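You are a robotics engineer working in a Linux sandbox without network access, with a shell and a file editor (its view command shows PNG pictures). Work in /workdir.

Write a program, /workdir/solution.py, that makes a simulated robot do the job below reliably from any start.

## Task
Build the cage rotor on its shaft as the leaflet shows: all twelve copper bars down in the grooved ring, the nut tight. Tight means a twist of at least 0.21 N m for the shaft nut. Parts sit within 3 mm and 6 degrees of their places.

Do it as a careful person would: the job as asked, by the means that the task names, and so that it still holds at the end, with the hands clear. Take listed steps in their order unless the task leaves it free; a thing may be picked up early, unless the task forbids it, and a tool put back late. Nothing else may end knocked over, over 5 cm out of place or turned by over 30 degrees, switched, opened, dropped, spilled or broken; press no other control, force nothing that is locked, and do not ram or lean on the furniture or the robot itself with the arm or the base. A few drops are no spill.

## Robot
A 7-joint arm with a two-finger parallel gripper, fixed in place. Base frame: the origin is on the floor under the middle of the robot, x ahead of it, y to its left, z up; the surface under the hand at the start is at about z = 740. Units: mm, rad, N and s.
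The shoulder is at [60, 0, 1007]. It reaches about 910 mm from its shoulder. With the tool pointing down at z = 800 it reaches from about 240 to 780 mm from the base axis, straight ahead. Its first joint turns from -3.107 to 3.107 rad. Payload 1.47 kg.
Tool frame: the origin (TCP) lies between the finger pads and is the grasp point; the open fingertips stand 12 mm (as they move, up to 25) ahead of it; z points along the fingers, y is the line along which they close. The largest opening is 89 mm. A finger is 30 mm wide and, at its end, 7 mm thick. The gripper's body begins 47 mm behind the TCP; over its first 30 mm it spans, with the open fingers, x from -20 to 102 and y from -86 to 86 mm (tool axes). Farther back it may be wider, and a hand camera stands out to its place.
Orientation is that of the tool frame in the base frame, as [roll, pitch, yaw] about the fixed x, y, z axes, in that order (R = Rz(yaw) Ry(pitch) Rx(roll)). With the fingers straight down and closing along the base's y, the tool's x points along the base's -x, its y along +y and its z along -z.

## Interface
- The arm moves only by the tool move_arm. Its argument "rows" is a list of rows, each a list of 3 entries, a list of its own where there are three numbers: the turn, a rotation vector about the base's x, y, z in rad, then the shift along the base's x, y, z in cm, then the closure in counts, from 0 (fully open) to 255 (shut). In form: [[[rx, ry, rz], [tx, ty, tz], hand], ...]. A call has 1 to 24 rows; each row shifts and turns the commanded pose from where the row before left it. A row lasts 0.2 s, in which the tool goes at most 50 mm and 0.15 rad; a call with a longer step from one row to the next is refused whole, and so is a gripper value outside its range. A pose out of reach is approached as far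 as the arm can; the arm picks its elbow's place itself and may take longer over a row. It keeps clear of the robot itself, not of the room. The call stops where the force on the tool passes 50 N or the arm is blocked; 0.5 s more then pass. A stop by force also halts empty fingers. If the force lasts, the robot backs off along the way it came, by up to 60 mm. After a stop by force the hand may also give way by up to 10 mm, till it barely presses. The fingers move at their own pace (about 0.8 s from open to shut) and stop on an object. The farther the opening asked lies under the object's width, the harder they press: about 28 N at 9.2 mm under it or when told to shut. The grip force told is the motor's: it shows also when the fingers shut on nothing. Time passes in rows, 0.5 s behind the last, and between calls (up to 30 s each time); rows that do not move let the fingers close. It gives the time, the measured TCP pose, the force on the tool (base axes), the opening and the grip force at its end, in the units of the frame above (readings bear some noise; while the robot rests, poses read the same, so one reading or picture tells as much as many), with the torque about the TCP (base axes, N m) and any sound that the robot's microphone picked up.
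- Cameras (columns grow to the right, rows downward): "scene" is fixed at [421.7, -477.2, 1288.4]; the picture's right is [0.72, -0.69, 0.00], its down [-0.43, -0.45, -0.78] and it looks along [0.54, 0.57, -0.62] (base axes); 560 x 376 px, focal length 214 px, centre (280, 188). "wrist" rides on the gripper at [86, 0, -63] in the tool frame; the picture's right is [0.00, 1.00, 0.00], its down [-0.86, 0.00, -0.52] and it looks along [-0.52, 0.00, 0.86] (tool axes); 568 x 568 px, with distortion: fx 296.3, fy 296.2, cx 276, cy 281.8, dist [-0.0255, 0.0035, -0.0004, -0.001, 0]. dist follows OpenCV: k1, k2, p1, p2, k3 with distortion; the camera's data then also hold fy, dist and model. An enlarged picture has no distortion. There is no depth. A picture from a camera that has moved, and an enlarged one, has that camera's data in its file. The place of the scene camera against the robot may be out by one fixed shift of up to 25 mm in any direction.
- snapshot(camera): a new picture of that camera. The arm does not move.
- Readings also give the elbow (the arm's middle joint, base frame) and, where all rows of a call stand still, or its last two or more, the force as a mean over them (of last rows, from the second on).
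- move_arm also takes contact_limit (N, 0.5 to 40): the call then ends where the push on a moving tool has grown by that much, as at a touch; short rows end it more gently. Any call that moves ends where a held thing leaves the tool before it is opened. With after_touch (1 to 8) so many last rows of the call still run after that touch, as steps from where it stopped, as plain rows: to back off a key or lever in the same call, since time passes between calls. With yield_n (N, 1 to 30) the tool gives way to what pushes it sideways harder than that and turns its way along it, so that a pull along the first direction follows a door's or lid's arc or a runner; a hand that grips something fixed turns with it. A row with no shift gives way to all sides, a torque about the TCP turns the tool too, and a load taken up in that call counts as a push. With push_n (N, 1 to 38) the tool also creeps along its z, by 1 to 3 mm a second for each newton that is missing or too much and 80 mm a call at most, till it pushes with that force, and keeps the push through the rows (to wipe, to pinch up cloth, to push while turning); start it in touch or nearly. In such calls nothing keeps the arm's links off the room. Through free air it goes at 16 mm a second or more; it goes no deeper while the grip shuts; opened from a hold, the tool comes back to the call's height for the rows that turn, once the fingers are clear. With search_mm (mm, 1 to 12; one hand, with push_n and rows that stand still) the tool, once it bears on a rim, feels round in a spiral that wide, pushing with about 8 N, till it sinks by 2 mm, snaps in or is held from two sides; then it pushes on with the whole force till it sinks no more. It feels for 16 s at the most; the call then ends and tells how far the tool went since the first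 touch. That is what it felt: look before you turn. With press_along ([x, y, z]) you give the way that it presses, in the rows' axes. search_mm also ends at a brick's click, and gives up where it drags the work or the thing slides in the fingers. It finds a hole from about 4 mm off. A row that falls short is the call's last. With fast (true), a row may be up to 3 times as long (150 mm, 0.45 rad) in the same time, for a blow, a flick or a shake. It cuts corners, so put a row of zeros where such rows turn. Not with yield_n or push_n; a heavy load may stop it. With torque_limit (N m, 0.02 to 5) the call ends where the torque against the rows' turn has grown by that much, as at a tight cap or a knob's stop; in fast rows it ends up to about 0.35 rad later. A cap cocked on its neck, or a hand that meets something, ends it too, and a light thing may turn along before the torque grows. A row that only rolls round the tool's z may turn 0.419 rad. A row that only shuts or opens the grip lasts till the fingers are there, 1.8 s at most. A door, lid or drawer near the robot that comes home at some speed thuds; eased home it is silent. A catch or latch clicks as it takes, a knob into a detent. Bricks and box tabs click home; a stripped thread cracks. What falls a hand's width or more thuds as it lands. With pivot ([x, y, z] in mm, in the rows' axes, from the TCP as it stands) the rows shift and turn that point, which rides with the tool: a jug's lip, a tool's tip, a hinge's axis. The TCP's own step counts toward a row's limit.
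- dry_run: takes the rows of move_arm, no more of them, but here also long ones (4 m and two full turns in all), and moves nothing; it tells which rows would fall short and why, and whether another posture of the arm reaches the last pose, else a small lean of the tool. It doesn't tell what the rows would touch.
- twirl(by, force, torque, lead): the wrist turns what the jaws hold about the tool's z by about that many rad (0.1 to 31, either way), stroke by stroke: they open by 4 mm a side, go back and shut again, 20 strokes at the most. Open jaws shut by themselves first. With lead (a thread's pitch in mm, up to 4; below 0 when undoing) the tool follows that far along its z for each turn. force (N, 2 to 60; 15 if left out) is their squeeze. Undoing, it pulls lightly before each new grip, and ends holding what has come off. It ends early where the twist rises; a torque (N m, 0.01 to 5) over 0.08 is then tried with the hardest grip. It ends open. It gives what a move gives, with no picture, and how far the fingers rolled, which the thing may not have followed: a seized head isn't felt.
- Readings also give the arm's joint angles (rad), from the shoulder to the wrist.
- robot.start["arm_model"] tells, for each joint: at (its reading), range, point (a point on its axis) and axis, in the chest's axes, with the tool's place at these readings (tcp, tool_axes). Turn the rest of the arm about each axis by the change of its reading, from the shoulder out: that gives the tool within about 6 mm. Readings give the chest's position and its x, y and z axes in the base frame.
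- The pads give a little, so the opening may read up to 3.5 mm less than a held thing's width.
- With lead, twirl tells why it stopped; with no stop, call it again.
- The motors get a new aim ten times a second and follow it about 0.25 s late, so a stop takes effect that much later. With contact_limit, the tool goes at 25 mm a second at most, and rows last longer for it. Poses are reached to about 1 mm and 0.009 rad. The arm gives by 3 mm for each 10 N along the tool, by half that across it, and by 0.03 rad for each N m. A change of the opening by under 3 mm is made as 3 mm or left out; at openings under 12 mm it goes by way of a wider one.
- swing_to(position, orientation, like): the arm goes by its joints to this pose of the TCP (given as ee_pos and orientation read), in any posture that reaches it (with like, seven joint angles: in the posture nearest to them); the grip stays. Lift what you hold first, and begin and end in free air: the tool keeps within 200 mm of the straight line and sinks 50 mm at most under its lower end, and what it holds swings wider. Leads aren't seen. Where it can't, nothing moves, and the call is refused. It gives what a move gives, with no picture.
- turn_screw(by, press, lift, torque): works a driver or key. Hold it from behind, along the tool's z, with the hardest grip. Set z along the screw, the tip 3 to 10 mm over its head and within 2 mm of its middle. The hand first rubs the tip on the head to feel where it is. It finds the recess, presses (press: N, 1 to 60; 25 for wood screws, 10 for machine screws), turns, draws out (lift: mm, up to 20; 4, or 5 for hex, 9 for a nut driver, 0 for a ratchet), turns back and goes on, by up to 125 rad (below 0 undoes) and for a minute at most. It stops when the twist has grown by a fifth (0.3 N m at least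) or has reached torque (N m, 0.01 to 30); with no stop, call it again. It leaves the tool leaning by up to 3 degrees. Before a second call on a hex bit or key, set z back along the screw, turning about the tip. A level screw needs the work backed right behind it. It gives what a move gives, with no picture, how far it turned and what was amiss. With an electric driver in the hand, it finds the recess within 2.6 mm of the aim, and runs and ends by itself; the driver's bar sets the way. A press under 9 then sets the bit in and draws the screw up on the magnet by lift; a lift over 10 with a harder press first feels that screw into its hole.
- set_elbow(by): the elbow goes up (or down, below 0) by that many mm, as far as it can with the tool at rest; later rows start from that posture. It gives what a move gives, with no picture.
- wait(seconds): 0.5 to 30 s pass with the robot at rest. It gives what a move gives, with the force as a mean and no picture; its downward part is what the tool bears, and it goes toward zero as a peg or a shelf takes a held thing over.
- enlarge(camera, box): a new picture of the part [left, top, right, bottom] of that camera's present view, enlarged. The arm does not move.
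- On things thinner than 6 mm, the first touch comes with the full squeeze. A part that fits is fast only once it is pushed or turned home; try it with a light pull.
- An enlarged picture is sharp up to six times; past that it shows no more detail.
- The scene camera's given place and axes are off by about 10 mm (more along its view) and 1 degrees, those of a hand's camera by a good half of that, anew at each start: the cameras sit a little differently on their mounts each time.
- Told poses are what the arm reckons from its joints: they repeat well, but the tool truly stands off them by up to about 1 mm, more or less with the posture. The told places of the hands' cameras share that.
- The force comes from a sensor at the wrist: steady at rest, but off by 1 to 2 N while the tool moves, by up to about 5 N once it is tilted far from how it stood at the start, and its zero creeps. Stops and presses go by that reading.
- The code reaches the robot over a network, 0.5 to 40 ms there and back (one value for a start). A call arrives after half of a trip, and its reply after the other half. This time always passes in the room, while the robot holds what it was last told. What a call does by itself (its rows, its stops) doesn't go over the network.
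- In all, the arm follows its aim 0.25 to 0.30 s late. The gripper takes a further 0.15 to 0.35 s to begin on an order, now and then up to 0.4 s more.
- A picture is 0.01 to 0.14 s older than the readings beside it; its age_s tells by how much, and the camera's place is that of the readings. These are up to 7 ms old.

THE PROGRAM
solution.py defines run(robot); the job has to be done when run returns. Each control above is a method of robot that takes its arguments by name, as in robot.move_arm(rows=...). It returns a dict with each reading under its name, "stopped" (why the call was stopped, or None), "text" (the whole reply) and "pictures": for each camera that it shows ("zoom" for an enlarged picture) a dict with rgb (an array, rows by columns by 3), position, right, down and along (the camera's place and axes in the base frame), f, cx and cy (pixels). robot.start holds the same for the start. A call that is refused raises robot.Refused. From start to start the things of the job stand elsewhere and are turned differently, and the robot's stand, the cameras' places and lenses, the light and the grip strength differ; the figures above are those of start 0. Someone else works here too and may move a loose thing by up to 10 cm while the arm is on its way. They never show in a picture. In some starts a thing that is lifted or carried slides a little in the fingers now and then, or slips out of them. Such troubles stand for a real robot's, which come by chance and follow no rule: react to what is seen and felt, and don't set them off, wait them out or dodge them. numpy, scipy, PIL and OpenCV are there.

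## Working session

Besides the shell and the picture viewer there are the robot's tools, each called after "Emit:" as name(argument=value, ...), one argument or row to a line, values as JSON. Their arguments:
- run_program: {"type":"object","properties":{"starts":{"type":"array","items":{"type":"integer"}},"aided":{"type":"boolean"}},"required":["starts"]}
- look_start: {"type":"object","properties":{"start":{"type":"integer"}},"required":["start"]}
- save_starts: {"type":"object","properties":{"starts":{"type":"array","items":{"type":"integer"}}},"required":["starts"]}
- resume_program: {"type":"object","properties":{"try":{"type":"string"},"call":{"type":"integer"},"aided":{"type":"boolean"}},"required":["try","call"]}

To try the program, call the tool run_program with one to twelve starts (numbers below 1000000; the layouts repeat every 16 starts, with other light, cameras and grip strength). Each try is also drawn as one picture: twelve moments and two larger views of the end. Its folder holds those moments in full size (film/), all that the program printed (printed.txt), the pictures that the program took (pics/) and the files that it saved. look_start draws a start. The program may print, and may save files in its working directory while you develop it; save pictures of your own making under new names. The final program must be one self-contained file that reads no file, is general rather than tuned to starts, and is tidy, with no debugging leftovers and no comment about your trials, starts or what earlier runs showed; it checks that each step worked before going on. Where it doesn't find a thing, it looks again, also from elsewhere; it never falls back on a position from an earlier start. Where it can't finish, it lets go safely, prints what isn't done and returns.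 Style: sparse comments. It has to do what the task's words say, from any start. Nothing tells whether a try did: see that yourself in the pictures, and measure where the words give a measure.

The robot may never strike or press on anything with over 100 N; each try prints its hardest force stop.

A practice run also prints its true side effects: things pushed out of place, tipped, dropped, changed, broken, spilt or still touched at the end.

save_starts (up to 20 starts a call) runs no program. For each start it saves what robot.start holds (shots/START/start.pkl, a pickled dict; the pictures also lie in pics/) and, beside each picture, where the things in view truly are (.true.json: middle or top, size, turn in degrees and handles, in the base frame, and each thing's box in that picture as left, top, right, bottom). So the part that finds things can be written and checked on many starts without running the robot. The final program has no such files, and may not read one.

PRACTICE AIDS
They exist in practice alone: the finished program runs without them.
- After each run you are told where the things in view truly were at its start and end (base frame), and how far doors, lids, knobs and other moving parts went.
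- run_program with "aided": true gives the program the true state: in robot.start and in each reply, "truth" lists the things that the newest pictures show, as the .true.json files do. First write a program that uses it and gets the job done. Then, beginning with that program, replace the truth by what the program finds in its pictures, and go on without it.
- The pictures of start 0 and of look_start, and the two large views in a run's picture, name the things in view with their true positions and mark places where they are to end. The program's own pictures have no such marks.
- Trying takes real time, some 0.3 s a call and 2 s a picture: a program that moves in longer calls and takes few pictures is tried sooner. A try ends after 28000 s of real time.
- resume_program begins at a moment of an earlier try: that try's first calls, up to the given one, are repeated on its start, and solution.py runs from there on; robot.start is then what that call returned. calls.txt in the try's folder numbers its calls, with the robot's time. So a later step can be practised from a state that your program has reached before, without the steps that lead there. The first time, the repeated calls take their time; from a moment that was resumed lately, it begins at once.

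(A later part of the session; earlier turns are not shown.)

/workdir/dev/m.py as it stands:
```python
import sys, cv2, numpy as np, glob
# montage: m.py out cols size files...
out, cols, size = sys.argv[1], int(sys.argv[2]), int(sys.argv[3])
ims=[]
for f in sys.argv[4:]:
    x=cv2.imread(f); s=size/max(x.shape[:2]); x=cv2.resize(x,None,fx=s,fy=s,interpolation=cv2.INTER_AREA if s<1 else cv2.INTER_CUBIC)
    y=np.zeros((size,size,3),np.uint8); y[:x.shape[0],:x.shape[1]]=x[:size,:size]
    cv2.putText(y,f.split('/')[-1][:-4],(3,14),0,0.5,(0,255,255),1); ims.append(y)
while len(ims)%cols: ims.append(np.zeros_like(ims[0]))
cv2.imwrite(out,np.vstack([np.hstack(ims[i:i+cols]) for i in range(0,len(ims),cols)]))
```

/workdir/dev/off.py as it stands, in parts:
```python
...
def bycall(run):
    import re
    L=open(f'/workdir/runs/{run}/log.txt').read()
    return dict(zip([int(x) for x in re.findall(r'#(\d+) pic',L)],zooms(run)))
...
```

Emit:
run_program(
  starts=[0,4,5,6,7,9],
  aided=true,
)

```text
start 0: the program ran to its end; ended at 926 s after 526 calls; force stops 0; side effects: none; picture: runs/019_start0/film.png
truly, at the start (base frame, mm): grooved end ring middle [659.0, 48.0, 745.0], turned -156.0 degrees; lamination pack middle [847.0, 275.0, 747.0], turned -41.0 degrees; lamination pack middle [567.0, 151.0, 747.0], turned -30.0 degrees; lamination pack middle [698.0, 235.0, 747.0], turned -113.0 degrees; lamination pack middle [837.0, -74.0, 747.0], turned 176.0 degrees; copper bar middle [603.0, -218.0, 783.0], turned -82.0 degrees; copper bar middle [608.0, -249.0, 783.0], turned -82.0 degrees; copper bar middle [612.0, -281.0, 783.0], turned -82.0 degrees; copper bar middle [616.0, -313.0, 783.0], turned -82.0 degrees; copper bar middle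 [621.0, -345.0, 783.0], turned -82.0 degrees; copper bar middle [625.0, -376.0, 783.0], turned -82.0 degrees; copper bar middle [647.0, -212.0, 783.0], turned -82.0 degrees; copper bar middle [651.0, -244.0, 783.0], turned -82.0 degrees; copper bar middle [656.0, -275.0, 783.0], turned -82.0 degrees; copper bar middle [660.0, -307.0, 783.0], turned -82.0 degrees; copper bar middle [664.0, -339.0, 783.0], turned -82.0 degrees
truly, at the end (base frame, mm): grooved end ring middle [665.0, 110.0, 745.0], turned -154.0 degrees; lamination pack middle [847.0, 275.0, 747.0], turned -41.0 degrees; lamination pack middle [586.0, -312.0, 765.0], turned -7.0 degrees; lamination pack middle [517.0, 83.0, 747.0], turned 83.0 degrees; lamination pack middle [837.0, -74.0, 747.0], turned 176.0 degrees; copper bar middle [604.0, -220.0, 783.0], turned -85.0 degrees; copper bar middle [608.0, -251.0, 783.0], turned -84.0 degrees; copper bar middle [616.0, -315.0, 783.0], turned -82.0 degrees; copper bar middle [620.0, -347.0, 783.0], turned -83.0 degrees; copper bar middle [624.0, -378.0, 783.0], turned -83.0 degrees; copper bar middle [656.0, -278.0, 783.0], turned -84.0 degrees; copper bar middle [660.0, -310.0, 783.0], turned -83.0 degrees; copper bar middle [664.0, -341.0, 783.0], turned -83.0 degrees; copper bar middle [668.0, -373.0, 783.0], turned -83.0 degrees; drilled end ring middle [485.0, -190.0, 745.0], turned -11.0 degrees; spacer collar middle [496.0, -52.0, 748.0], turned -79.0 degrees
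DROPPED lamination pack at [740. -61. 740.] from [ 7.4018e+02 -6.0610e+01  8.2201e+02 -9.0000e-02 -0.0000e+00 -0.0000e+00]; looking again
recovered lamination pack
DROPPED spacer collar at [ 515. -450.  740.] from [ 5.0251e+02 -4.3776e+02  8.1126e+02 -7.8000e-01 -7.0000e-01 -7.1000e-01]; looking again
recovered spacer collar
DROPPED drilled ring at [ 687. -274.  770.] from [ 6.8726e+02 -2.7380e+02  8.5316e+02 -4.1000e-01 -0.0000e+00 -0.0000e+00]; looking again
recovered drilled ring
DROPPED lamination pack at [684. -15. 740.] from [ 6.8342e+02 -1.4660e+01  8.8625e+02 -2.0000e-02 -0.0000e+00 -0.0000e+00]; looking again
recovered lamination pack
solution.py:1580: RuntimeWarning: invalid value encountered in arccos
  askew = np.arcsin(abs(up)) if kind is BAR else np.arccos(up if kind is GROOVED else abs(up))
DROPPED shaft nut at [ 614. -220.  770.] from [ 6.1308e+02 -2.2009e+02  8.5558e+02 -3.8000e-01 -0.0000e+00 -0.0000e+00]; looking again
recovered shaft nut
DROPPED grooved ring at [744. -39. 740.] from [ 7.3975e+02 -3.9070e+01  8.6511e+02 -6.0000e-02 -4.0000e-02 -6.3000e-01]; looking again
recovered grooved ring
DROPPED lamination pack at [ 585. -311.  770.] from [ 5.8509e+02 -3.1160e+02  8.5096e+02 -5.4000e-01 -0.0000e+00 -0.0000e+00]; looking again
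recovered lamination pack
DROPPED spacer collar at [ 640. -215.  770.] from [ 6.3971e+02 -2.1517e+02  8.5620e+02 -3.6000e-01 -0.0000e+00 -0.0000e+00]; looking again
recovered spacer collar
DROPPED lamination pack at [618. -11. 740.] from [ 6.1849e+02 -1.0600e+01  8.0643e+02 -2.0000e-02 -0.0000e+00 -0.0000e+00]; looking again
recovered lamination pack

start 4: the program ran to its end; ended at 1136 s after 667 calls; force stops 0; side effects: none; picture: runs/019_start4/film.png
truly, at the start (base frame, mm): grooved end ring middle [667.0, -93.0, 745.0], turned 140.0 degrees; lamination pack middle [516.0, 69.0, 747.0], turned -89.0 degrees; lamination pack middle [662.0, 72.0, 747.0], turned 124.0 degrees; lamination pack middle [842.0, 245.0, 747.0], turned -57.0 degrees; lamination pack middle [619.0, 220.0, 747.0], turned -12.0 degrees; copper bar middle [482.0, -224.0, 783.0], turned -78.0 degrees; copper bar middle [489.0, -256.0, 783.0], turned -78.0 degrees; copper bar middle [496.0, -287.0, 783.0], turned -78.0 degrees; copper bar middle [503.0, -318.0, 783.0], turned -78.0 degrees; copper bar middle [509.0, -349.0, 783.0], turned -78.0 degrees; copper bar middle [516.0, -381.0, 783.0], turned -78.0 degrees; copper bar middle [525.0, -215.0, 783.0], turned -78.0 degrees; copper bar middle [532.0, -246.0, 783.0], turned -78.0 degrees; copper bar middle [539.0, -278.0, 783.0], turned -78.0 degrees; copper bar middle [546.0, -309.0, 783.0], turned -78.0 degrees; copper bar middle [552.0, -340.0, 783.0], turned -78.0 degrees
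truly, at the end (base frame, mm): grooved end ring middle [574.0, -80.0, 789.0], turned 139.0 degrees; lamination pack middle [575.0, -80.0, 801.0], turned -90.0 degrees; lamination pack middle [575.0, -80.0, 829.0], turned -90.0 degrees; lamination pack middle [575.0, -80.0, 843.0], turned -90.0 degrees; lamination pack middle [575.0, -80.0, 815.0], turned -90.0 degrees; copper bar middle [382.0, -367.0, 743.0], turned 41.0 degrees; copper bar middle [505.0, -316.0, 783.0], turned -75.0 degrees; copper bar middle [513.0, -347.0, 783.0], turned -74.0 degrees; copper bar middle [520.0, -378.0, 783.0], turned -73.0 degrees; copper bar middle [392.0, -369.0, 743.0], turned 41.0 degrees; copper bar middle [540.0, -275.0, 783.0], turned -77.0 degrees; copper bar middle [548.0, -306.0, 783.0], turned -92.0 degrees; copper bar middle [385.0, -318.0, 743.0], turned 55.0 degrees; copper bar middle [562.0, -367.0, 783.0], turned -69.0 degrees; drilled end ring middle [429.0, -102.0, 745.0], turned -145.0 degrees; spacer collar middle [618.0, -209.0, 748.0], turned -67.0 degrees
DROPPED copper bar at [ 583. -225.  770.] from [ 5.8377e+02 -2.2978e+02  9.1681e+02 -1.3800e+00 -5.0000e-02 -1.0000e-02]; looking again
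dev drop; looking again
something is in the way of the copper bar; looking again
something is in the way of the copper bar; looking again
something is in the way of the copper bar; looking again
DROPPED copper bar at [ 538. -370.  770.] from [ 5.4120e+02 -3.6773e+02  9.1687e+02  6.6000e-01  4.0000e-02 -5.0000e-02]; looking again
dev drop; looking again
something is in the way of the copper bar; looking again
something is in the way of the copper bar; looking again
something is in the way of the copper bar; looking again
something is in the way of the copper bar; looking again
something is in the way of the copper bar; looking again
something is in the way of the copper bar; looking again
the fingers did not shut on the copper bar; looking again
something is in the way of the copper bar; looking again
the fingers did not shut on the copper bar; looking again
the fingers did not shut on the copper bar; looking again
the fingers did not shut on the copper bar; looking again
failed bar 4 a bar could not be put in

start 5: the program ran to its end; ended at 1178 s after 684 calls; force stops 0; side effects: none; picture: runs/019_start5/film.png
truly, at the start (base frame, mm): grooved end ring middle [420.0, -259.0, 745.0], turned -128.0 degrees; lamination pack middle [589.0, -49.0, 747.0], turned 86.0 degrees; lamination pack middle [395.0, 121.0, 747.0], turned 35.0 degrees; lamination pack middle [692.0, -275.0, 747.0], turned 98.0 degrees; lamination pack middle [692.0, -39.0, 747.0], turned -89.0 degrees; copper bar middle [539.0, -314.0, 783.0], turned -82.0 degrees; copper bar middle [543.0, -345.0, 783.0], turned -82.0 degrees; copper bar middle [548.0, -377.0, 783.0], turned -82.0 degrees; copper bar middle [552.0, -409.0, 783.0], turned -82.0 degrees; copper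 bar middle [557.0, -440.0, 783.0], turned -82.0 degrees; copper bar middle [561.0, -472.0, 783.0], turned -82.0 degrees; copper bar middle [582.0, -307.0, 783.0], turned -82.0 degrees; copper bar middle [587.0, -339.0, 783.0], turned -82.0 degrees; copper bar middle [591.0, -371.0, 783.0], turned -82.0 degrees; copper bar middle [596.0, -402.0, 783.0], turned -82.0 degrees; copper bar middle [600.0, -434.0, 783.0], turned -82.0 degrees
truly, at the end (base frame, mm): 
DROPPED lamination pack at [ 643. -155.  740.] from [ 6.4257e+02 -1.5450e+02  8.0592e+02 -2.6000e-01 -0.0000e+00 -1.0000e-02]; looking again
the lamination pack has left the hand; looking again
recovered lamination pack
DROPPED spacer collar at [ 572. -388.  770.] from [ 5.7149e+02 -3.8793e+02  8.5581e+02 -6.5000e-01 -0.0000e+00 -0.0000e+00]; looking again
the spacer collar has left the hand; looking again
recovered spacer collar
DROPPED drilled ring at [ 638. -215.  740.] from [ 6.3725e+02 -2.1510e+02  8.2360e+02 -3.6000e-01 -0.0000e+00 -0.0000e+00]; looking again
the drilled ring is not where it was; looking again
recovered drilled ring
DROPPED lamination pack at [ 516. -145.  740.] from [ 5.1485e+02 -1.4438e+02  8.4979e+02 -3.1000e-01 -0.0000e+00 -0.0000e+00]; looking again
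recovered lamination pack
DROPPED shaft nut at [ 543. -481.  770.] from [ 5.4197e+02 -4.7967e+02  8.5555e+02 -7.8000e-01 -0.0000e+00 -0.0000e+00]; looking again
recovered shaft nut
DROPPED grooved ring at [ 505. -183.  747.] from [ 5.0179e+02 -1.8146e+02  8.1216e+02 -3.9000e-01 -2.4000e-01 -5.8000e-01]; looking again
the grooved ring is not where it was; looking again
the grooved ring has left the hand; looking again
recovered grooved ring
DROPPED lamination pack at [719. -31. 747.] from [ 7.1882e+02 -3.0970e+01  8.0678e+02 -5.0000e-02 -0.0000e+00 -1.0000e-02]; looking again
recovered lamination pack
DROPPED spacer collar at [ 466. -356.  740.] from [ 4.5275e+02 -3.4447e+02  8.1095e+02 -7.2000e-01 -6.6000e-01 -7.5000e-01]; looking again
the spacer collar has left the hand; looking again
recovered spacer collar
DROPPED lamination pack at [ 578. -330.  770.] from [ 5.7747e+02 -3.2985e+02  8.5139e+02 -5.7000e-01 -0.0000e+00 -0.0000e+00]; looking again
recovered lamination pack

start 6: the program ran to its end; ended at 1245 s after 672 calls; force stops 0; side effects: none; picture: runs/019_start6/film.png
truly, at the start (base frame, mm): grooved end ring middle [563.0, 268.0, 745.0], turned -24.0 degrees; lamination pack middle [358.0, 240.0, 747.0], turned 143.0 degrees; lamination pack middle [393.0, 350.0, 747.0], turned -165.0 degrees; lamination pack middle [699.0, -7.0, 747.0], turned 120.0 degrees; lamination pack middle [518.0, 64.0, 747.0], turned -102.0 degrees; copper bar middle [550.0, -154.0, 783.0], turned -63.0 degrees; copper bar middle [565.0, -183.0, 783.0], turned -63.0 degrees; copper bar middle [579.0, -211.0, 783.0], turned -63.0 degrees; copper bar middle [593.0, -240.0, 783.0], turned -63.0 degrees; copper bar middle [608.0, -269.0, 783.0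], turned -63.0 degrees; copper bar middle [622.0, -297.0, 783.0], turned -63.0 degrees; copper bar middle [590.0, -134.0, 783.0], turned -63.0 degrees; copper bar middle [604.0, -163.0, 783.0], turned -63.0 degrees; copper bar middle [618.0, -192.0, 783.0], turned -63.0 degrees; copper bar middle [633.0, -220.0, 783.0], turned -63.0 degrees; copper bar middle [647.0, -249.0, 783.0], turned -63.0 degrees
truly, at the end (base frame, mm): grooved end ring middle [574.0, -30.0, 789.0], turned -55.0 degrees; lamination pack middle [575.0, -30.0, 801.0], turned -90.0 degrees; lamination pack middle [575.0, -30.0, 815.0], turned -90.0 degrees; lamination pack middle [575.0, -30.0, 843.0], turned -90.0 degrees; lamination pack middle [575.0, -30.0, 829.0], turned -90.0 degrees; copper bar middle [594.0, -41.0, 825.0], turned -121.0 degrees; copper bar middle [586.0, -50.0, 825.0], turned -67.0 degrees; copper bar middle [597.0, -30.0, 825.0], turned -80.0 degrees; copper bar middle [586.0, -10.0, 825.0], turned -67.0 degrees; copper bar middle [575.0, -53.0, 825.0], turned -84.0 degrees; copper bar middle [575.0, -8.0, 825.0], turned -42.0 degrees; copper bar middle [594.0, -19.0, 825.0], turned 69.0 degrees; copper bar middle [556.0, -19.0, 825.0], turned -29.0 degrees; copper bar middle [563.0, -11.0, 825.0], turned 49.0 degrees; drilled end ring middle [575.0, -30.0, 855.0], turned 150.0 degrees; spacer collar middle [575.0, -30.0, 858.0], turned -173.0 degrees
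DROPPED copper bar at [ 564. -264.  770.] from [ 5.6492e+02 -2.6600e+02  9.1689e+02 -1.0200e+00 -1.1000e-01 -7.0000e-02]; looking again
dev drop; looking again
something is in the way of the copper bar; looking again
DROPPED copper bar at [ 464. -277.  740.] from [ 4.6837e+02 -2.7567e+02  9.1722e+02  2.5000e-01  2.0000e-02 -9.0000e-02]; looking again
dev drop; looking again
DROPPED copper bar at [ 464. -277.  740.] from [ 4.6492e+02 -2.7875e+02  9.1779e+02 -1.3300e+00 -1.3000e-01 -3.0000e-02]; looking again
dev drop; looking again
DROPPED copper bar at [ 464. -277.  740.] from [ 4.6444e+02 -2.7914e+02  9.1720e+02 -1.5600e+00 -1.3000e-01 -0.0000e+00]; looking again
dev drop; looking again
something is in the way of the copper bar; looking again
DROPPED copper bar at [ 616. -197.  770.] from [ 6.1818e+02 -1.9331e+02  9.1567e+02  1.0200e+00  5.0000e-02 -3.0000e-02]; looking again
dev drop; looking again
DROPPED copper bar at [ 665. -215.  770.] from [ 6.6669e+02 -2.1292e+02  9.1675e+02  9.6000e-01  1.0000e-01 -7.0000e-02]; looking again
dev drop; looking again
built

start 7: the program ran to its end; ended at 1715 s after 912 calls; force stops 0; side effects: cage collar on the floor; picture: runs/019_start7/film.png
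truly, at the start (base frame, mm): grooved end ring middle [527.0, 38.0, 745.0], turned -99.0 degrees; lamination pack middle [621.0, -102.0, 747.0], turned -163.0 degrees; lamination pack middle [362.0, 144.0, 747.0], turned -116.0 degrees; lamination pack middle [659.0, 106.0, 747.0], turned -152.0 degrees; lamination pack middle [326.0, -105.0, 747.0], turned 23.0 degrees; copper bar middle [517.0, -298.0, 783.0], turned -85.0 degrees; copper bar middle [520.0, -330.0, 783.0], turned -85.0 degrees; copper bar middle [523.0, -362.0, 783.0], turned -85.0 degrees; copper bar middle [526.0, -394.0, 783.0], turned -85.0 degrees; copper bar middle [528.0, -426.0, 783.0], turned -85.0 degrees; copper bar middle [531.0, -458.0, 783.0], turned -85.0 degrees; copper bar middle [561.0, -295.0, 783.0], turned -85.0 degrees; copper bar middle [564.0, -326.0, 783.0], turned -85.0 degrees; copper bar middle [567.0, -358.0, 783.0], turned -85.0 degrees; copper bar middle [569.0, -390.0, 783.0], turned -85.0 degrees; copper bar middle [572.0, -422.0, 783.0], turned -85.0 degrees
truly, at the end (base frame, mm): grooved end ring middle [675.0, -37.0, 745.0], turned -27.0 degrees; lamination pack middle [395.0, -325.0, 747.0], turned 135.0 degrees; lamination pack middle [658.0, -225.0, 747.0], turned 105.0 degrees; lamination pack middle [659.0, 106.0, 747.0], turned -152.0 degrees; shaft nut middle [485.0, 190.0, 746.0], turned -56.0 degrees
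DROPPED lamination pack at [ 567. -407.  770.] from [ 5.6600e+02 -4.0685e+02  8.5110e+02 -6.8000e-01 -0.0000e+00 -0.0000e+00]; looking again
recovered lamination pack
DROPPED spacer collar at [ 589. -424.  770.] from [ 5.8915e+02 -4.2398e+02  8.5604e+02 -6.8000e-01 -0.0000e+00 -0.0000e+00]; looking again
something is in the way of the spacer collar; looking again
something is in the way of the spacer collar; looking again
something is in the way of the spacer collar; looking again
something is in the way of the spacer collar; looking again
something is in the way of the spacer collar; looking again
failed spacer collar too many
DROPPED drilled ring at [ 456. -236.  740.] from [ 4.5577e+02 -2.3616e+02  8.6374e+02 -5.4000e-01 -0.0000e+00 -0.0000e+00]; looking again
the drilled ring is not where it was; looking again
the drilled ring has left the hand; looking again
recovered drilled ring
DROPPED lamination pack at [ 564. -326.  770.] from [ 5.6348e+02 -3.2588e+02  8.5113e+02 -5.7000e-01 -0.0000e+00 -0.0000e+00]; looking again
recovered lamination pack
DROPPED shaft nut at [ 599. -417.  770.] from [ 5.9788e+02 -4.1644e+02  8.5535e+02 -6.6000e-01 -0.0000e+00 -0.0000e+00]; looking again
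the shaft nut is not where it was; looking again
the shaft nut is not where it was; looking again
something is in the way of the shaft nut; looking again
recovered shaft nut
DROPPED grooved ring at [ 596. -135.  740.] from [ 5.9165e+02 -1.3384e+02  8.6827e+02 -2.5000e-01 -1.5000e-01 -6.1000e-01]; looking again
something is in the way of the grooved ring; looking again
something is in the way of the grooved ring; looking again
the grooved ring is not where it was; looking again
recovered grooved ring
DROPPED lamination pack at [ 588. -382.  770.] from [ 5.8737e+02 -3.8230e+02  8.5077e+02 -6.3000e-01 -0.0000e+00 -0.0000e+00]; looking again
recovered lamination pack
failed spacer collar no spacer collar was found
DROPPED lamination pack at [ 595. -234.  740.] from [ 5.9502e+02 -2.3366e+02  8.0675e+02 -4.1000e-01 -0.0000e+00 -0.0000e+00]; looking again
the lamination pack has left the hand; looking again
recovered lamination pack

start 9: the program ran to its end; ended at 1153 s after 821 calls; force stops 0; side effects: none; picture: runs/019_start9/film.png
truly, at the start (base frame, mm): grooved end ring middle [485.0, 180.0, 745.0], turned 156.0 degrees; lamination pack middle [611.0, 20.0, 747.0], turned -63.0 degrees; lamination pack middle [314.0, 42.0, 747.0], turned -135.0 degrees; lamination pack middle [346.0, -81.0, 747.0], turned 110.0 degrees; lamination pack middle [627.0, 112.0, 747.0], turned -9.0 degrees; copper bar middle [556.0, -169.0, 783.0], turned -120.0 degrees; copper bar middle [540.0, -196.0, 783.0], turned -120.0 degrees; copper bar middle [524.0, -224.0, 783.0], turned -120.0 degrees; copper bar middle [508.0, -252.0, 783.0], turned -120.0 degrees; copper bar middle [492.0, -280.0, 783.0], turned -120.0 degrees; copper bar middle [476.0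, -307.0, 783.0], turned -120.0 degrees; copper bar middle [594.0, -191.0, 783.0], turned -120.0 degrees; copper bar middle [578.0, -218.0, 783.0], turned -120.0 degrees; copper bar middle [562.0, -246.0, 783.0], turned -120.0 degrees; copper bar middle [546.0, -274.0, 783.0], turned -120.0 degrees; copper bar middle [530.0, -302.0, 783.0], turned -120.0 degrees
truly, at the end (base frame, mm): grooved end ring middle [525.0, -81.0, 789.0], turned 123.0 degrees; lamination pack middle [525.0, -80.0, 843.0], turned -89.0 degrees; lamination pack middle [525.0, -80.0, 801.0], turned -89.0 degrees; lamination pack middle [525.0, -80.0, 815.0], turned -89.0 degrees; lamination pack middle [525.0, -80.0, 829.0], turned -89.0 degrees; copper bar middle [525.0, -102.0, 825.0], turned -124.0 degrees; copper bar middle [600.0, -332.0, 743.0], turned -124.0 degrees; copper bar middle [505.0, -92.0, 825.0], turned -116.0 degrees; copper bar middle [503.0, -80.0, 825.0], turned -75.0 degrees; copper bar middle [380.0, 33.0, 743.0], turned -152.0 degrees; copper bar middle [513.0, -100.0, 825.0], turned -115.0 degrees; copper bar middle [536.0, -61.0, 825.0], turned -133.0 degrees; copper bar middle [545.0, -69.0, 825.0], turned -58.0 degrees; copper bar middle [421.0, -401.0, 743.0], turned 41.0 degrees; copper bar middle [536.0, -100.0, 825.0], turned -138.0 degrees; copper bar middle [544.0, -91.0, 825.0], turned -175.0 degrees
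DROPPED copper bar at [482. -14.   0.] from [ 4.8227e+02 -1.4220e+01  9.1660e+02  1.0000e-02  0.0000e+00 -1.9000e-01]; looking again
dev drop; looking again
DROPPED copper bar at [ 566. -307.  770.] from [ 5.7002e+02 -3.0984e+02  9.1616e+02 -5.8000e-01 -3.0000e-02 -5.0000e-02]; looking again
dev drop; looking again
DROPPED copper bar at [ 515. -272.  770.] from [ 5.1869e+02 -2.6960e+02  9.1703e+02  5.9000e-01  4.0000e-02 -6.0000e-02]; looking again
dev drop; looking again
DROPPED copper bar at [ 483. -138.    0.] from [ 4.8224e+02 -1.3936e+02  9.1694e+02 -2.0200e+00 -1.5000e-01  7.0000e-02]; looking again
dev drop; looking again
a bar is not where it was; looking again
a bar is not where it was; looking again
the fingers did not shut on the copper bar; looking again
a bar is not where it was; looking again
a bar is not where it was; looking again
a bar is not where it was; looking again
a bar is not where it was; looking again
failed bar 10 no copper bar was found
```

```bash
cd /workdir; grep -v "  #\|^in hand\|   feed\|^hole\|^on shaft\|keyway\|^flat" runs/019_start4/log.txt | sed -n '/STEP 7/,$p' | cut -c1-190 | head -120
```

```text
=== STEP 7 after call 166
bar 38 [0.46 0.52 0.  ] 0.948 [-2.64 -0.    0.  ]
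NASTY rackside
LOST DROPPED copper bar at [ 583. -225.  770.] from [ 5.8377e+02 -2.2978e+02  9.1681e+02 -1.3800e+00 -5.0000e-02 -1.0000e-02]
LOST dev drop
rack [ 520.62 -298.08  770.  ] {0, 1, 2, 3, 4, 5, 6, 7, 8, 9} loose [('drill', [428.8, -102.0], 1.0), ('shaft', [723.9, -208.9], 1.0), ('space', [618.1, -209.6], 0.99)]
hunt copper bar [[574.0, -254.0], [574.0, -254.0], [571.0, -264.0], [571.0, -265.0], [573.0, -251.0]]
UNWIND [0.429, 0.546, -1.056, 1.66, 0.503, 1.234, -2.278]
fallen copper bar [ 573.02 -266.    743.49] [ 0.25  0.97 -0.  ] support 0.81 colour 0.996
grasp copper bar 18.085 0.736 [ 576.29 -253.42  765.72   -1.83   -0.     -0.  ] 14
grasp copper bar 18.085 0.736 [ 576.29 -253.42  765.72   -1.83   -0.     -0.  ] 14
LOST something is in the way of the copper bar
rack [ 520.53 -297.96  770.  ] {0, 1, 2, 3, 4, 5, 6, 7, 8, 9} loose [('drill', [428.9, -102.1], 1.0), ('shaft', [723.4, -208.8], 1.0), ('space', [617.5, -209.4], 1.0)]
hunt copper bar [[574.0, -254.0], [574.0, -253.0], [571.0, -265.0], [571.0, -264.0], [574.0, -251.0]]
UNWIND [1.873, -0.559, -2.059, 1.663, -0.518, 1.239, -1.62]
fallen copper bar [ 573.31 -265.47  743.46] [ 0.25  0.97 -0.03] support 0.821 colour 0.976
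grasp copper bar 16.909 0.153 [ 576.59 -252.89  765.31    1.32    0.      0.  ] 22
grasp copper bar 16.909 0.153 [ 576.59 -252.89  765.31    1.32    0.      0.  ] 22
LOST something is in the way of the copper bar
rack [ 520.64 -298.41  770.  ] {0, 1, 2, 3, 4, 5, 6, 7, 8, 9} loose [('drill', [429.0, -102.4], 1.0), ('shaft', [723.5, -209.2], 1.0), ('space', [617.8, -209.8], 1.0)]
hunt copper bar [[574.0, -253.0], [574.0, -253.0], [571.0, -263.0], [571.0, -265.0], [573.0, -255.0]]
UNWIND [0.265, 0.443, -0.817, 1.662, 0.346, 1.194, -2.178]
fallen copper bar [ 573.3  -265.62  742.9 ] [ 0.25  0.97 -0.  ] support 0.869 colour 0.99
grasp copper bar 25.115 0.556 [ 579.45 -241.89  767.7    -1.82   -0.2     0.05] 22
grasp copper bar 25.115 0.556 [ 579.45 -241.89  767.7    -1.82   -0.2     0.05] 22
LOST something is in the way of the copper bar
rack [ 520.68 -297.74  770.  ] {0, 1, 2, 3, 4, 5, 6, 7, 8, 9} loose [('drill', [429.1, -102.3], 0.99), ('shaft', [723.7, -208.7], 1.0), ('space', [617.9, -209.3], 1.0)]
hunt copper bar [[574.0, -253.0], [574.0, -253.0], [571.0, -266.0], [571.0, -264.0], [573.0, -253.0]]
UNWIND [1.798, -0.665, -1.913, 1.651, -0.646, 1.293, -1.538]
fallen copper bar [ 573.15 -265.82  743.43] [ 0.25  0.97 -0.01] support 0.81 colour 0.998
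grasp copper bar 26.771 0.02 [ 580.21 -238.56  769.46   -1.82   -0.47    0.12] 22
grasp copper bar 26.771 0.02 [ 580.21 -238.56  769.46   -1.82   -0.47    0.12] 22
set down copper bar 0.015 [ 368.   -344.26  770.35   -0.84   -0.34   -0.3 ]
rack [ 520.27 -297.99  770.  ] {0, 1, 2, 3, 4, 5, 6, 7, 8, 9} loose [('drill', [428.8, -102.0], 1.0), ('shaft', [723.0, -208.8], 1.0), ('space', [617.7, -209.6], 1.0)]
hunt copper bar None
bar 38 [0.45 0.16 0.  ] 0.972 [-2.63 -0.    0.  ]
bar in hole 1 0.964 0.468
=== STEP 8 after call 311
bar 38 [0.39 1.03 0.  ] 0.938 [-1.68 -0.    0.  ]
NASTY swing -0.192 11.351
   true [-7.6  -0.34 47.85]
bar in hole 2 0.972 0.425
=== STEP 9 after call 331
bar 38 [-0.18  0.3   0.  ] 0.972 [-1.58 -0.    0.  ]
NASTY rack
LOST DROPPED copper bar at [ 538. -370.  770.] from [ 5.4120e+02 -3.6773e+02  9.1687e+02  6.6000e-01  4.0000e-02 -5.0000e-02]
LOST dev drop
rack [ 520.94 -297.8   770.  ] {0, 1, 2, 3, 6, 7, 8} loose [('drill', [429.1, -102.0], 1.0), ('shaft', [723.3, -208.9], 1.0), ('space', [617.6, -209.5], 0.99)]
hunt copper bar [[549.0, -363.0], [561.0, -329.0], [548.0, -365.0], [544.0, -374.0]]
UNWIND [0.019, 0.6, -0.836, 1.468, 0.452, 1.276, -2.222]
fallen copper bar [ 546.02 -340.07  773.  ] [-0.32 -0.95 -0.03] support 0.845 colour 0.692
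grasp copper bar 10.731 0.358 [ 554.57 -314.47  796.05    1.25    0.      0.  ] 14
grasp copper bar 10.731 0.358 [ 554.57 -314.47  796.05    1.25    0.      0.  ] 14
LOST something is in the way of the copper bar
rack [ 520.9  -297.62  770.  ] {0, 1, 2, 3, 6, 7, 8} loose [('drill', [428.6, -102.2], 1.0), ('shaft', [723.0, -208.9], 1.0), ('space', [617.6, -209.4], 1.0)]
hunt copper bar [[549.0, -363.0], [561.0, -329.0], [548.0, -364.0], [544.0, -373.0]]
UNWIND [0.049, 0.607, -0.876, 1.48, 0.476, 1.279, -2.241]
fallen copper bar [ 545.76 -340.21  772.29] [-0.31 -0.95 -0.03] support 0.833 colour 0.687
grasp copper bar 18.793 0.001 [ 554.21 -314.58  795.47   -1.89   -0.     -0.  ] 14
grasp copper bar 18.793 0.001 [ 554.21 -314.58  795.47   -1.89   -0.     -0.  ] 14
LOST something is in the way of the copper bar
rack [ 520.76 -297.89  770.  ] {0, 1, 2, 3, 6, 7, 8} loose [('drill', [429.1, -101.8], 1.0), ('shaft', [723.0, -209.1], 1.0), ('space', [617.4, -209.7], 1.0)]
hunt copper bar [[548.0, -364.0], [560.0, -329.0], [548.0, -364.0], [544.0, -373.0]]
UNWIND [1.794, -0.719, -2.058, 1.461, -0.637, 1.347, -1.583]
fallen copper bar [ 545.95 -340.17  772.87] [-0.31 -0.95 -0.04] support 0.845 colour 0.699
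grasp copper bar 28.447 0.038 [ 554.92 -313.11  799.92    1.25    0.33   -0.11] 14
grasp copper bar 28.447 0.038 [ 554.92 -313.11  799.92    1.25    0.33   -0.11] 14
LOST something is in the way of the copper bar
rack [ 520.95 -298.    770.  ] {0, 1, 2, 3, 6, 7, 8} loose [('drill', [428.7, -102.1], 1.0), ('shaft', [723.7, -209.2], 1.0), ('space', [617.6, -209.7], 1.0)]
hunt copper bar [[549.0, -364.0], [560.0, -330.0], [548.0, -364.0], [544.0, -373.0]]
UNWIND [0.024, 0.599, -0.843, 1.475, 0.454, 1.272, -2.222]
fallen copper bar [ 546.29 -339.75  773.15] [0.32 0.95 0.03] support 0.786 colour 0.694
grasp copper bar 29.167 0.006 [ 555.96 -310.74  800.42   -1.89   -0.56    0.19] 14
grasp copper bar 29.167 0.006 [ 555.96 -310.74  800.42   -1.89   -0.56    0.19] 14
LOST something is in the way of the copper bar
UNWIND [0.305, 0.527, -0.806, 1.737, -0.269, 0.981, 1.62]
rack [ 521.09 -298.05  770.  ] {0, 1, 2, 3, 6, 7, 8} loose [('drill', [428.7, -102.0], 1.0), ('shaft', [723.0, -208.6], 1.0), ('space', [617.7, -209.8], 0.99)]
hunt copper bar [[544.0, -372.0], [549.0, -363.0], [561.0, -329.0], [548.0, -364.0]]
UNWIND [-0.164, 0.785, -0.827, 1.178, 0.55, 1.403, -0.272]
fallen copper bar [ 546.06 -340.15  773.13] [0.32 0.95 0.04] support 0.821 colour 0.671
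grasp copper bar 30.831 0.258 [ 554.6  -314.56  796.53    1.25    0.      0.  ] 14
grasp copper bar 30.831 0.258 [ 554.6  -314.56  796.53    1.25    0.      0.  ] 14
LOST something is in the way of the copper bar
rack [ 520.91 -297.88  770.  ] {0, 1, 2, 3, 6, 7, 8} loose [('drill', [429.1, -101.9], 1.0), ('shaft', [723.2, -209.1], 1.0), ('space', [617.4, -209.6], 1.0)]
hunt copper bar [[548.0, -365.0], [561.0, -328.0], [548.0, -364.0], [544.0, -372.0]]
UNWIND [0.024, 0.595, -0.841, 1.478, 0.452, 1.269, -2.231]
fallen copper bar [ 545.93 -338.75  773.22] [ 0.34  0.94 -0.02] support 0.798 colour 0.715
grasp copper bar 30.418 0.034 [ 558.87 -302.62  797.23   -1.91   -0.85    0.31] 14
grasp copper bar 30.418 0.034 [ 558.87 -302.62  797.23   -1.91   -0.85    0.31] 14
LOST something is in the way of the copper bar
UNWIND [0.478, 0.681, -0.922, 1.737, -0.452, 1.018, 1.847]
rack [ 520.92 -298.09  770.  ] {0, 1, 2, 3, 6, 7, 8} loose [('drill', [428.8, -102.0], 1.0), ('shaft', [724.3, -208.8], 1.0), ('space', [617.6, -210.0], 1.0)]
hunt copper bar [[544.0, -373.0], [549.0, -363.0], [561.0, -329.0], [548.0, -365.0]]
UNWIND [-0.159, 0.773, -0.827, 1.199, 0.548, 1.389, -0.276]
fallen copper bar [ 545.24 -339.99  772.5 ] [0.32 0.95 0.02] support 0.762 colour 0.681
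grasp copper bar 47.887 -1.115 [ 545.24 -339.99  794.78   -1.9    -0.     -0.  ] 22
grasp copper bar 47.887 -1.115 [ 545.24 -339.99  794.78   -1.9    -0.     -0.  ] 22
LOST the fingers did not shut on the copper bar
rack [ 519.86 -297.5   770.  ] {0, 1, 2, 3, 6, 7, 8} loose [('drill', [428.9, -101.7], 1.0), ('shaft', [723.2, -209.2], 1.0), ('space', [617.6, -209.7], 1.0)]
hunt copper bar [[546.0, -363.0], [558.0, -328.0], [546.0, -364.0], [542.0, -372.0]]
UNWIND [0.044, 0.6, -0.866, 1.485, 0.466, 1.276, -2.225]
fallen copper bar [ 544.34 -338.26  773.19] [ 0.31  0.95 -0.  ] support 0.81 colour 0.682
grasp copper bar 56.866 -1.277 [ 539.52 -352.98  798.09   -1.89   -0.2     0.07] 22
grasp copper bar 56.866 -1.277 [ 539.52 -352.98  798.09   -1.89   -0.2     0.07] 22
set down copper bar 0.108 [ 391.88 -371.08  769.79   -0.84   -0.47   -0.42]
rack [ 522.74 -295.59  770.  ] {0, 2, 3, 6, 7, 8} loose [('drill', [429.0, -101.5], 1.0), ('shaft', [723.5, -209.0], 1.0), ('space', [617.9, -209.5], 1.0)]
hunt copper bar [[398.0, -370.0], [386.0, -317.0], [391.0, -363.0], [393.0, -321.0], [388.0, -360.0], [384.0, -316.0], [395.0, -364.0], [400.0, -323.0]]
UNWIND [0.408, 0.25, -1.264, 1.991, 0.269, 1.091, -2.142]
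fallen copper bar [ 398.03 -362.42  744.41] [ 0.67 -0.74  0.01] support 0.821 colour 0.912
grasp copper bar 0.009 32.848 [ 416.12 -382.46  766.87   -0.84   -0.      0.  ] 22
grasp copper bar 0.009 32.848 [ 416.12 -382.46  766.87   -0.84   -0.      0.  ] 22
LOST something is in the way of the copper bar
rack [ 522.55 -295.42  770.  ] {0, 2, 3, 6, 7, 8} loose [('drill', [429.0, -102.2], 1.0), ('shaft', [723.0, -208.8], 1.0), ('space', [617.4, -209.3], 1.0)]
hunt copper bar [[394.0, -322.0], [385.0, -317.0], [385.0, -316.0]]
UNWIND [0.6, -0.133, -1.272, 2.135, -0.136, 1.051, -1.831]
fallen copper bar [ 390.17 -362.72  742.01] [ 0.67 -0.74  0.  ] support 0.857 colour 0.908
grasp copper bar 8.003 43.436 [ 398.86 -372.39  764.29   -0.84   -0.      0.  ] 22
grasp copper bar 8.003 43.436 [ 398.86 -372.39  764.29   -0.84   -0.      0.  ] 22
LOST the fingers did not shut on the copper bar
rack [ 522.76 -295.93  770.  ] {0, 2, 3, 6, 7, 8} loose [('drill', [429.0, -101.9], 1.0), ('shaft', [723.7, -209.2], 1.0), ('space', [617.9, -209.8], 0.99)]
```

```bash
cd /workdir && grep -h "^LOST" runs/01[01267]_*/log.txt | cut -c1-70 | sort | uniq -c | sort -rn; ls -d runs/01[01267]_* | wc -l; grep -c "^fallen" runs/01[67]_*/log.txt | grep -v ":0"; grep -n "copper bar has left" runs/01[01267]_*/log.txt
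```

```text
      7 LOST the lamination pack is not in the hand
      5 LOST the lamination pack has left the hand
      4 LOST the grooved ring is not where it was
      2 LOST the lamination pack is not where it was
      2 LOST the drilled ring is not in the hand
      2 LOST a bar is not where it was
      1 LOST the spacer collar has left the hand
      1 LOST the shaft nut has left the hand
      1 LOST the copper bar is not in the hand
      1 LOST the copper bar has left the hand
      1 LOST something is in the way of a bar
36
runs/016_start17/log.txt:5
runs/016_start17/log.txt:432:LOST the copper bar has left the hand
```

```bash
cd /workdir && grep -n -A22 "^set down copper bar 0.015" runs/019_start4/log.txt | cut -c1-170; grep -n -B14 "^set down copper bar 0.015" runs/019_start4/log.txt | cut -c1-200
```

```text
420:set down copper bar 0.015 [ 368.   -344.26  770.35   -0.84   -0.34   -0.3 ]
421-  #279 t471 mv [ 368.   -344.26  795.35   -0.84   -0.34   -0.3 ] err [-0.1   0.16  0.15] J [-0.5  0.2 -0.1  2.5  1.3 -0.1 -1.1] F [-0.4 -0.2 -0.4] op 5.9 26.7
422-  #280 t474 mv [ 368.   -344.26  768.35   -0.84   -0.34   -0.3 ] err [-0.5   0.26  0.45] J [-0.6  0.3 -0.1  2.3  1.9 -0.1 -1.7] F [-1.   0.2  1.1] op 5.9 26.4 stopped
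423-  #281 t475 mv [ 368.   -344.26  768.75   -0.84   -0.34   -0.3 ] err [0.4  0.06 0.55] J [-0.6  0.3 -0.1  2.3  1.8 -0.1 -1.6] F [0.6 0.2 0.9] op 15.6 0.1
424-  #282 t477 mv [ 368.   -344.26  808.75   -0.84   -0.34   -0.3 ] err [-0.   -1.04  0.15] J [-0.3  0.2 -0.3  2.5  1.  -0.  -0.8] F [-0.4 -0.1 -0.2] op 16.1 0.1
425-  #283 t480 mv [ 355.48 -238.94 1100.     -0.68   -0.39   -0.48] err [ 0.12 -0.06 -0.4 ] J [-0.1 -0.9 -0.4  2.5 -0.6  0.9  0.5] F [-0.6 -0.1 -0.5] op 88.9 0.1
426-  #284 pic drift [-0.17 -0.33 -0.22  0.08  0.66  0.21]
427-  #285 pic drift [-0.   -0.09  0.1  -0.    0.01  0.  ]
428-  #286 pic drift [ 0.   0.   0.1 -0.   0.  -0. ]
429-  #287 t482 mv [ 435.73  -56.79 1100.     -0.15   -0.09   -0.61] err [0.17 0.09 0.1 ] J [ 0.3 -0.9 -0.3  2.6 -0.4  0.8  0.3] F [-0.4  0.6  0. ] op 88.9 0.2
430-  #288 pic drift [-0.11 -0.31  0.08 -0.36 -0.4   0.04]
431-  #289 pic drift [ 0.1   0.01  0.   -0.    0.01 -0.  ]
432-  #290 pic drift [ 0.    0.01  0.   -0.    0.01 -0.  ]
433-  #291 t484 mv [ 412.89  140.95 1100.      0.38    0.23   -0.58] err [0.41 0.45 0.4 ] J [ 0.6 -0.8 -0.2  2.6 -0.3  0.8  0.2] F [ 0.1  0.7 -0.1] op 88.9 0.1
434-  #292 pic drift [ 0.25  0.01  0.24  0.45  0.24 -0.38]
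435-  #293 pic drift [ 0.01 -0.06 -0.01 -0.02  0.02 -0.01]
436-  #294 pic drift [-0.01 -0.08  0.   -0.01  0.01  0.01]
437-rack [ 520.27 -297.99  770.  ] {0, 1, 2, 3, 4, 5, 6, 7, 8, 9} loose [('drill', [428.8, -102.0], 1.0), ('shaft', [723.0, -208.8], 1.0), ('space', [617.7, -209.6], 1.0)
438-hunt copper bar None
439-  #295 t496 mv [ 510.69 -190.92  876.34   -2.4     0.02   -0.04] err [ 0.71 -0.08  0.56] J [ 0.   0.2 -0.4  2.1  0.2  0.8  1.9] F [-0.2 -0.1  0.2] op 17.6 0.0
440-  #296 t497 mv [ 518.82 -218.56  857.68   -2.63    0.      0.  ] err [0.88 0.66 0.32] J [ 0.   0.3 -0.5  2.   0.2  0.8  2.1] F [-0.1 -0.2  0.1] op 17.6 0.0
441-  #297 pic drift [ 0.97  0.62  0.45 -0.31 -0.33 -0.09]
442-bar 38 [0.45 0.16 0.  ] 0.972 [-2.63 -0.    0.  ]
406-  #269 t449 mv [ 601.28 -266.01  948.     -0.46    0.      0.  ] err [-0.18  1.01 -0.2 ] J [-0.3  0.5 -0.2  1.5  0.1  1.2 -0.1] F [ 0.  -0.4  0.1] op 88.9 0.0
407-  #270 pic drift [-0.64  0.86 -0.38 -0.12  0.33 -0.02]
408-  #271 t452 mv [ 551.12 -271.75  948.     -2.46    0.      0.  ] err [ 0.48 -0.15 -0.4 ] J [-0.   0.4 -0.6  1.7  0.2  1.2  1.8] F [-0.1 -0.6  0.1] op 88.9 0.0
409-  #272 pic drift [ 0.36 -0.1  -0.11 -0.36 -0.16  0.05]
410-fallen copper bar [ 573.15 -265.82  743.43] [ 0.25  0.97 -0.01] support 0.81 colour 0.998
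411-grasp copper bar 26.771 0.02 [ 580.21 -238.56  769.46   -1.82   -0.47    0.12] 22
412-grasp copper bar 26.771 0.02 [ 580.21 -238.56  769.46   -1.82   -0.47    0.12] 22
413-  #273 t459 mv [ 580.21 -238.56  819.46   -1.82   -0.47    0.12] err [ 0.49  0.56 -0.06] J [ 0.2  0.6 -0.5  1.8 -0.3  0.8  1.7] F [-0.5 -0.8 -0.2] op 22.0 0.1
414-  #274 t463 mv [ 580.21 -238.56  766.46   -1.82   -0.47    0.12] err [0.89 0.06 2.84] J [ 0.2  0.7 -0.5  1.8 -0.2  0.7  1.8] F [-1.  -0.6  0.4] op 22.0 0.1 stopped in row 19: the force on the tool
415-  #275 pic drift [0.52 0.06 0.14 0.1  0.58 0.13]
416-  #276 t464 mv [ 580.72 -238.49  769.4    -1.82   -0.47    0.12] err [ 0.38 -0.01 -0.2 ] J [ 0.2  0.7 -0.5  1.8 -0.2  0.7  1.8] F [-0.5 -0.8  0. ] op 5.9 26.7
417-  #277 t466 mv [ 580.72 -238.49  799.4    -1.82   -0.47    0.12] err [ 0.08  0.19 -0.4 ] J [ 0.2  0.6 -0.5  1.8 -0.3  0.8  1.7] F [-0.7 -0.9 -0.3] op 5.9 27.1
418-  #278 pic drift [-0.21 -0.   -0.4   0.02 -0.01 -0.01]
419-in hand copper bar 1.0 [13.48 -0.42 36.4 ] [ 0.45 -0.42  0.23] [ 0. -0. -0.] 
420:set down copper bar 0.015 [ 368.   -344.26  770.35   -0.84   -0.34   -0.3 ]
```

```bash
cd /workdir/dev && cat t9.py; cat > q1.py <<'EOF'
from s import *
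import sys,subprocess
run=sys.argv[1]; b=bycall(run)
subprocess.run(['python3','m.py','/tmp/q1.png',sys.argv[2],sys.argv[3],*[b[int(n)] for n in sys.argv[4:]]])
EOF
python3 q1.py 019_start4 4 450 284 285 286 275
```

```text
from s import *
def load(run,n):
    def back(v):
        if isinstance(v, tuple) and v and isinstance(v[0], str) and v[0] == 'KIND':
            return next(k for k in (GROOVED, PACK, BAR, DRILLED, COLLAR, NUT) if k.name == v[1])
        if isinstance(v, tuple) and v and isinstance(v[0], str) and v[0] == 'OBJ':
            o = object.__new__(getattr(sol,v[1])); o.__dict__.update({k: back(x) for k, x in v[2].items()}); return o
        if isinstance(v, list): return [back(x) for x in v]
        if isinstance(v, dict): return {k: back(x) for k, x in v.items()}
        return v
    job=object.__new__(Job); job.__dict__.update(back(pickle.load(open(f'/workdir/runs/{run}/state_{n}.pkl','rb'))))
    job.bench.__dict__.setdefault('refuted',[]); job.bench.__dict__.setdefault('balked',[]); job.bench.__dict__.setdefault('outline',None)
    return job
if __name__=='__main__':
    run='011_start3'; job=load(run,337); b=job.bench
    views=[view(run,n) for n in (340,341,342,344,345,346,348,349,350)]
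    for kind in (BAR,PACK,COLLAR):
        t=time.time(); print(kind.name,[np.array(strange_patches(v,kind,b.explains)[1]).round().tolist() for v in views],time.time()-t)
    vs=[view(run,n) for n in (340,345,349)]
    t=time.time(); th=fit_fallen(vs,[strange_patches(v,BAR,b.explains)[0] for v in vs],BAR,np.array([660,-150,745.])); print(time.time()-t)
    b.loose.append(th); g=job.choose_grasp(th); print(job.fit_to_seat(th,g[0]))
    if th.pose[:3,2]@heading(g[0][3])<0: th.pose=th.pose@np.diag([1.,-1,-1,1])
    job.held=Thing(BAR,inverse(frame_of(g[0]))@th.pose); print(job.held.pose)
    t=time.time(); i,yaw=job.choose_hole(min(job.empty)); print(job.bar_over(job.hole(i),yaw,850),time.time()-t)
    job.arm.aim=g[0]; t=time.time(); print(job.resting(job.free_spots(37)[0]),time.time()-t)
```

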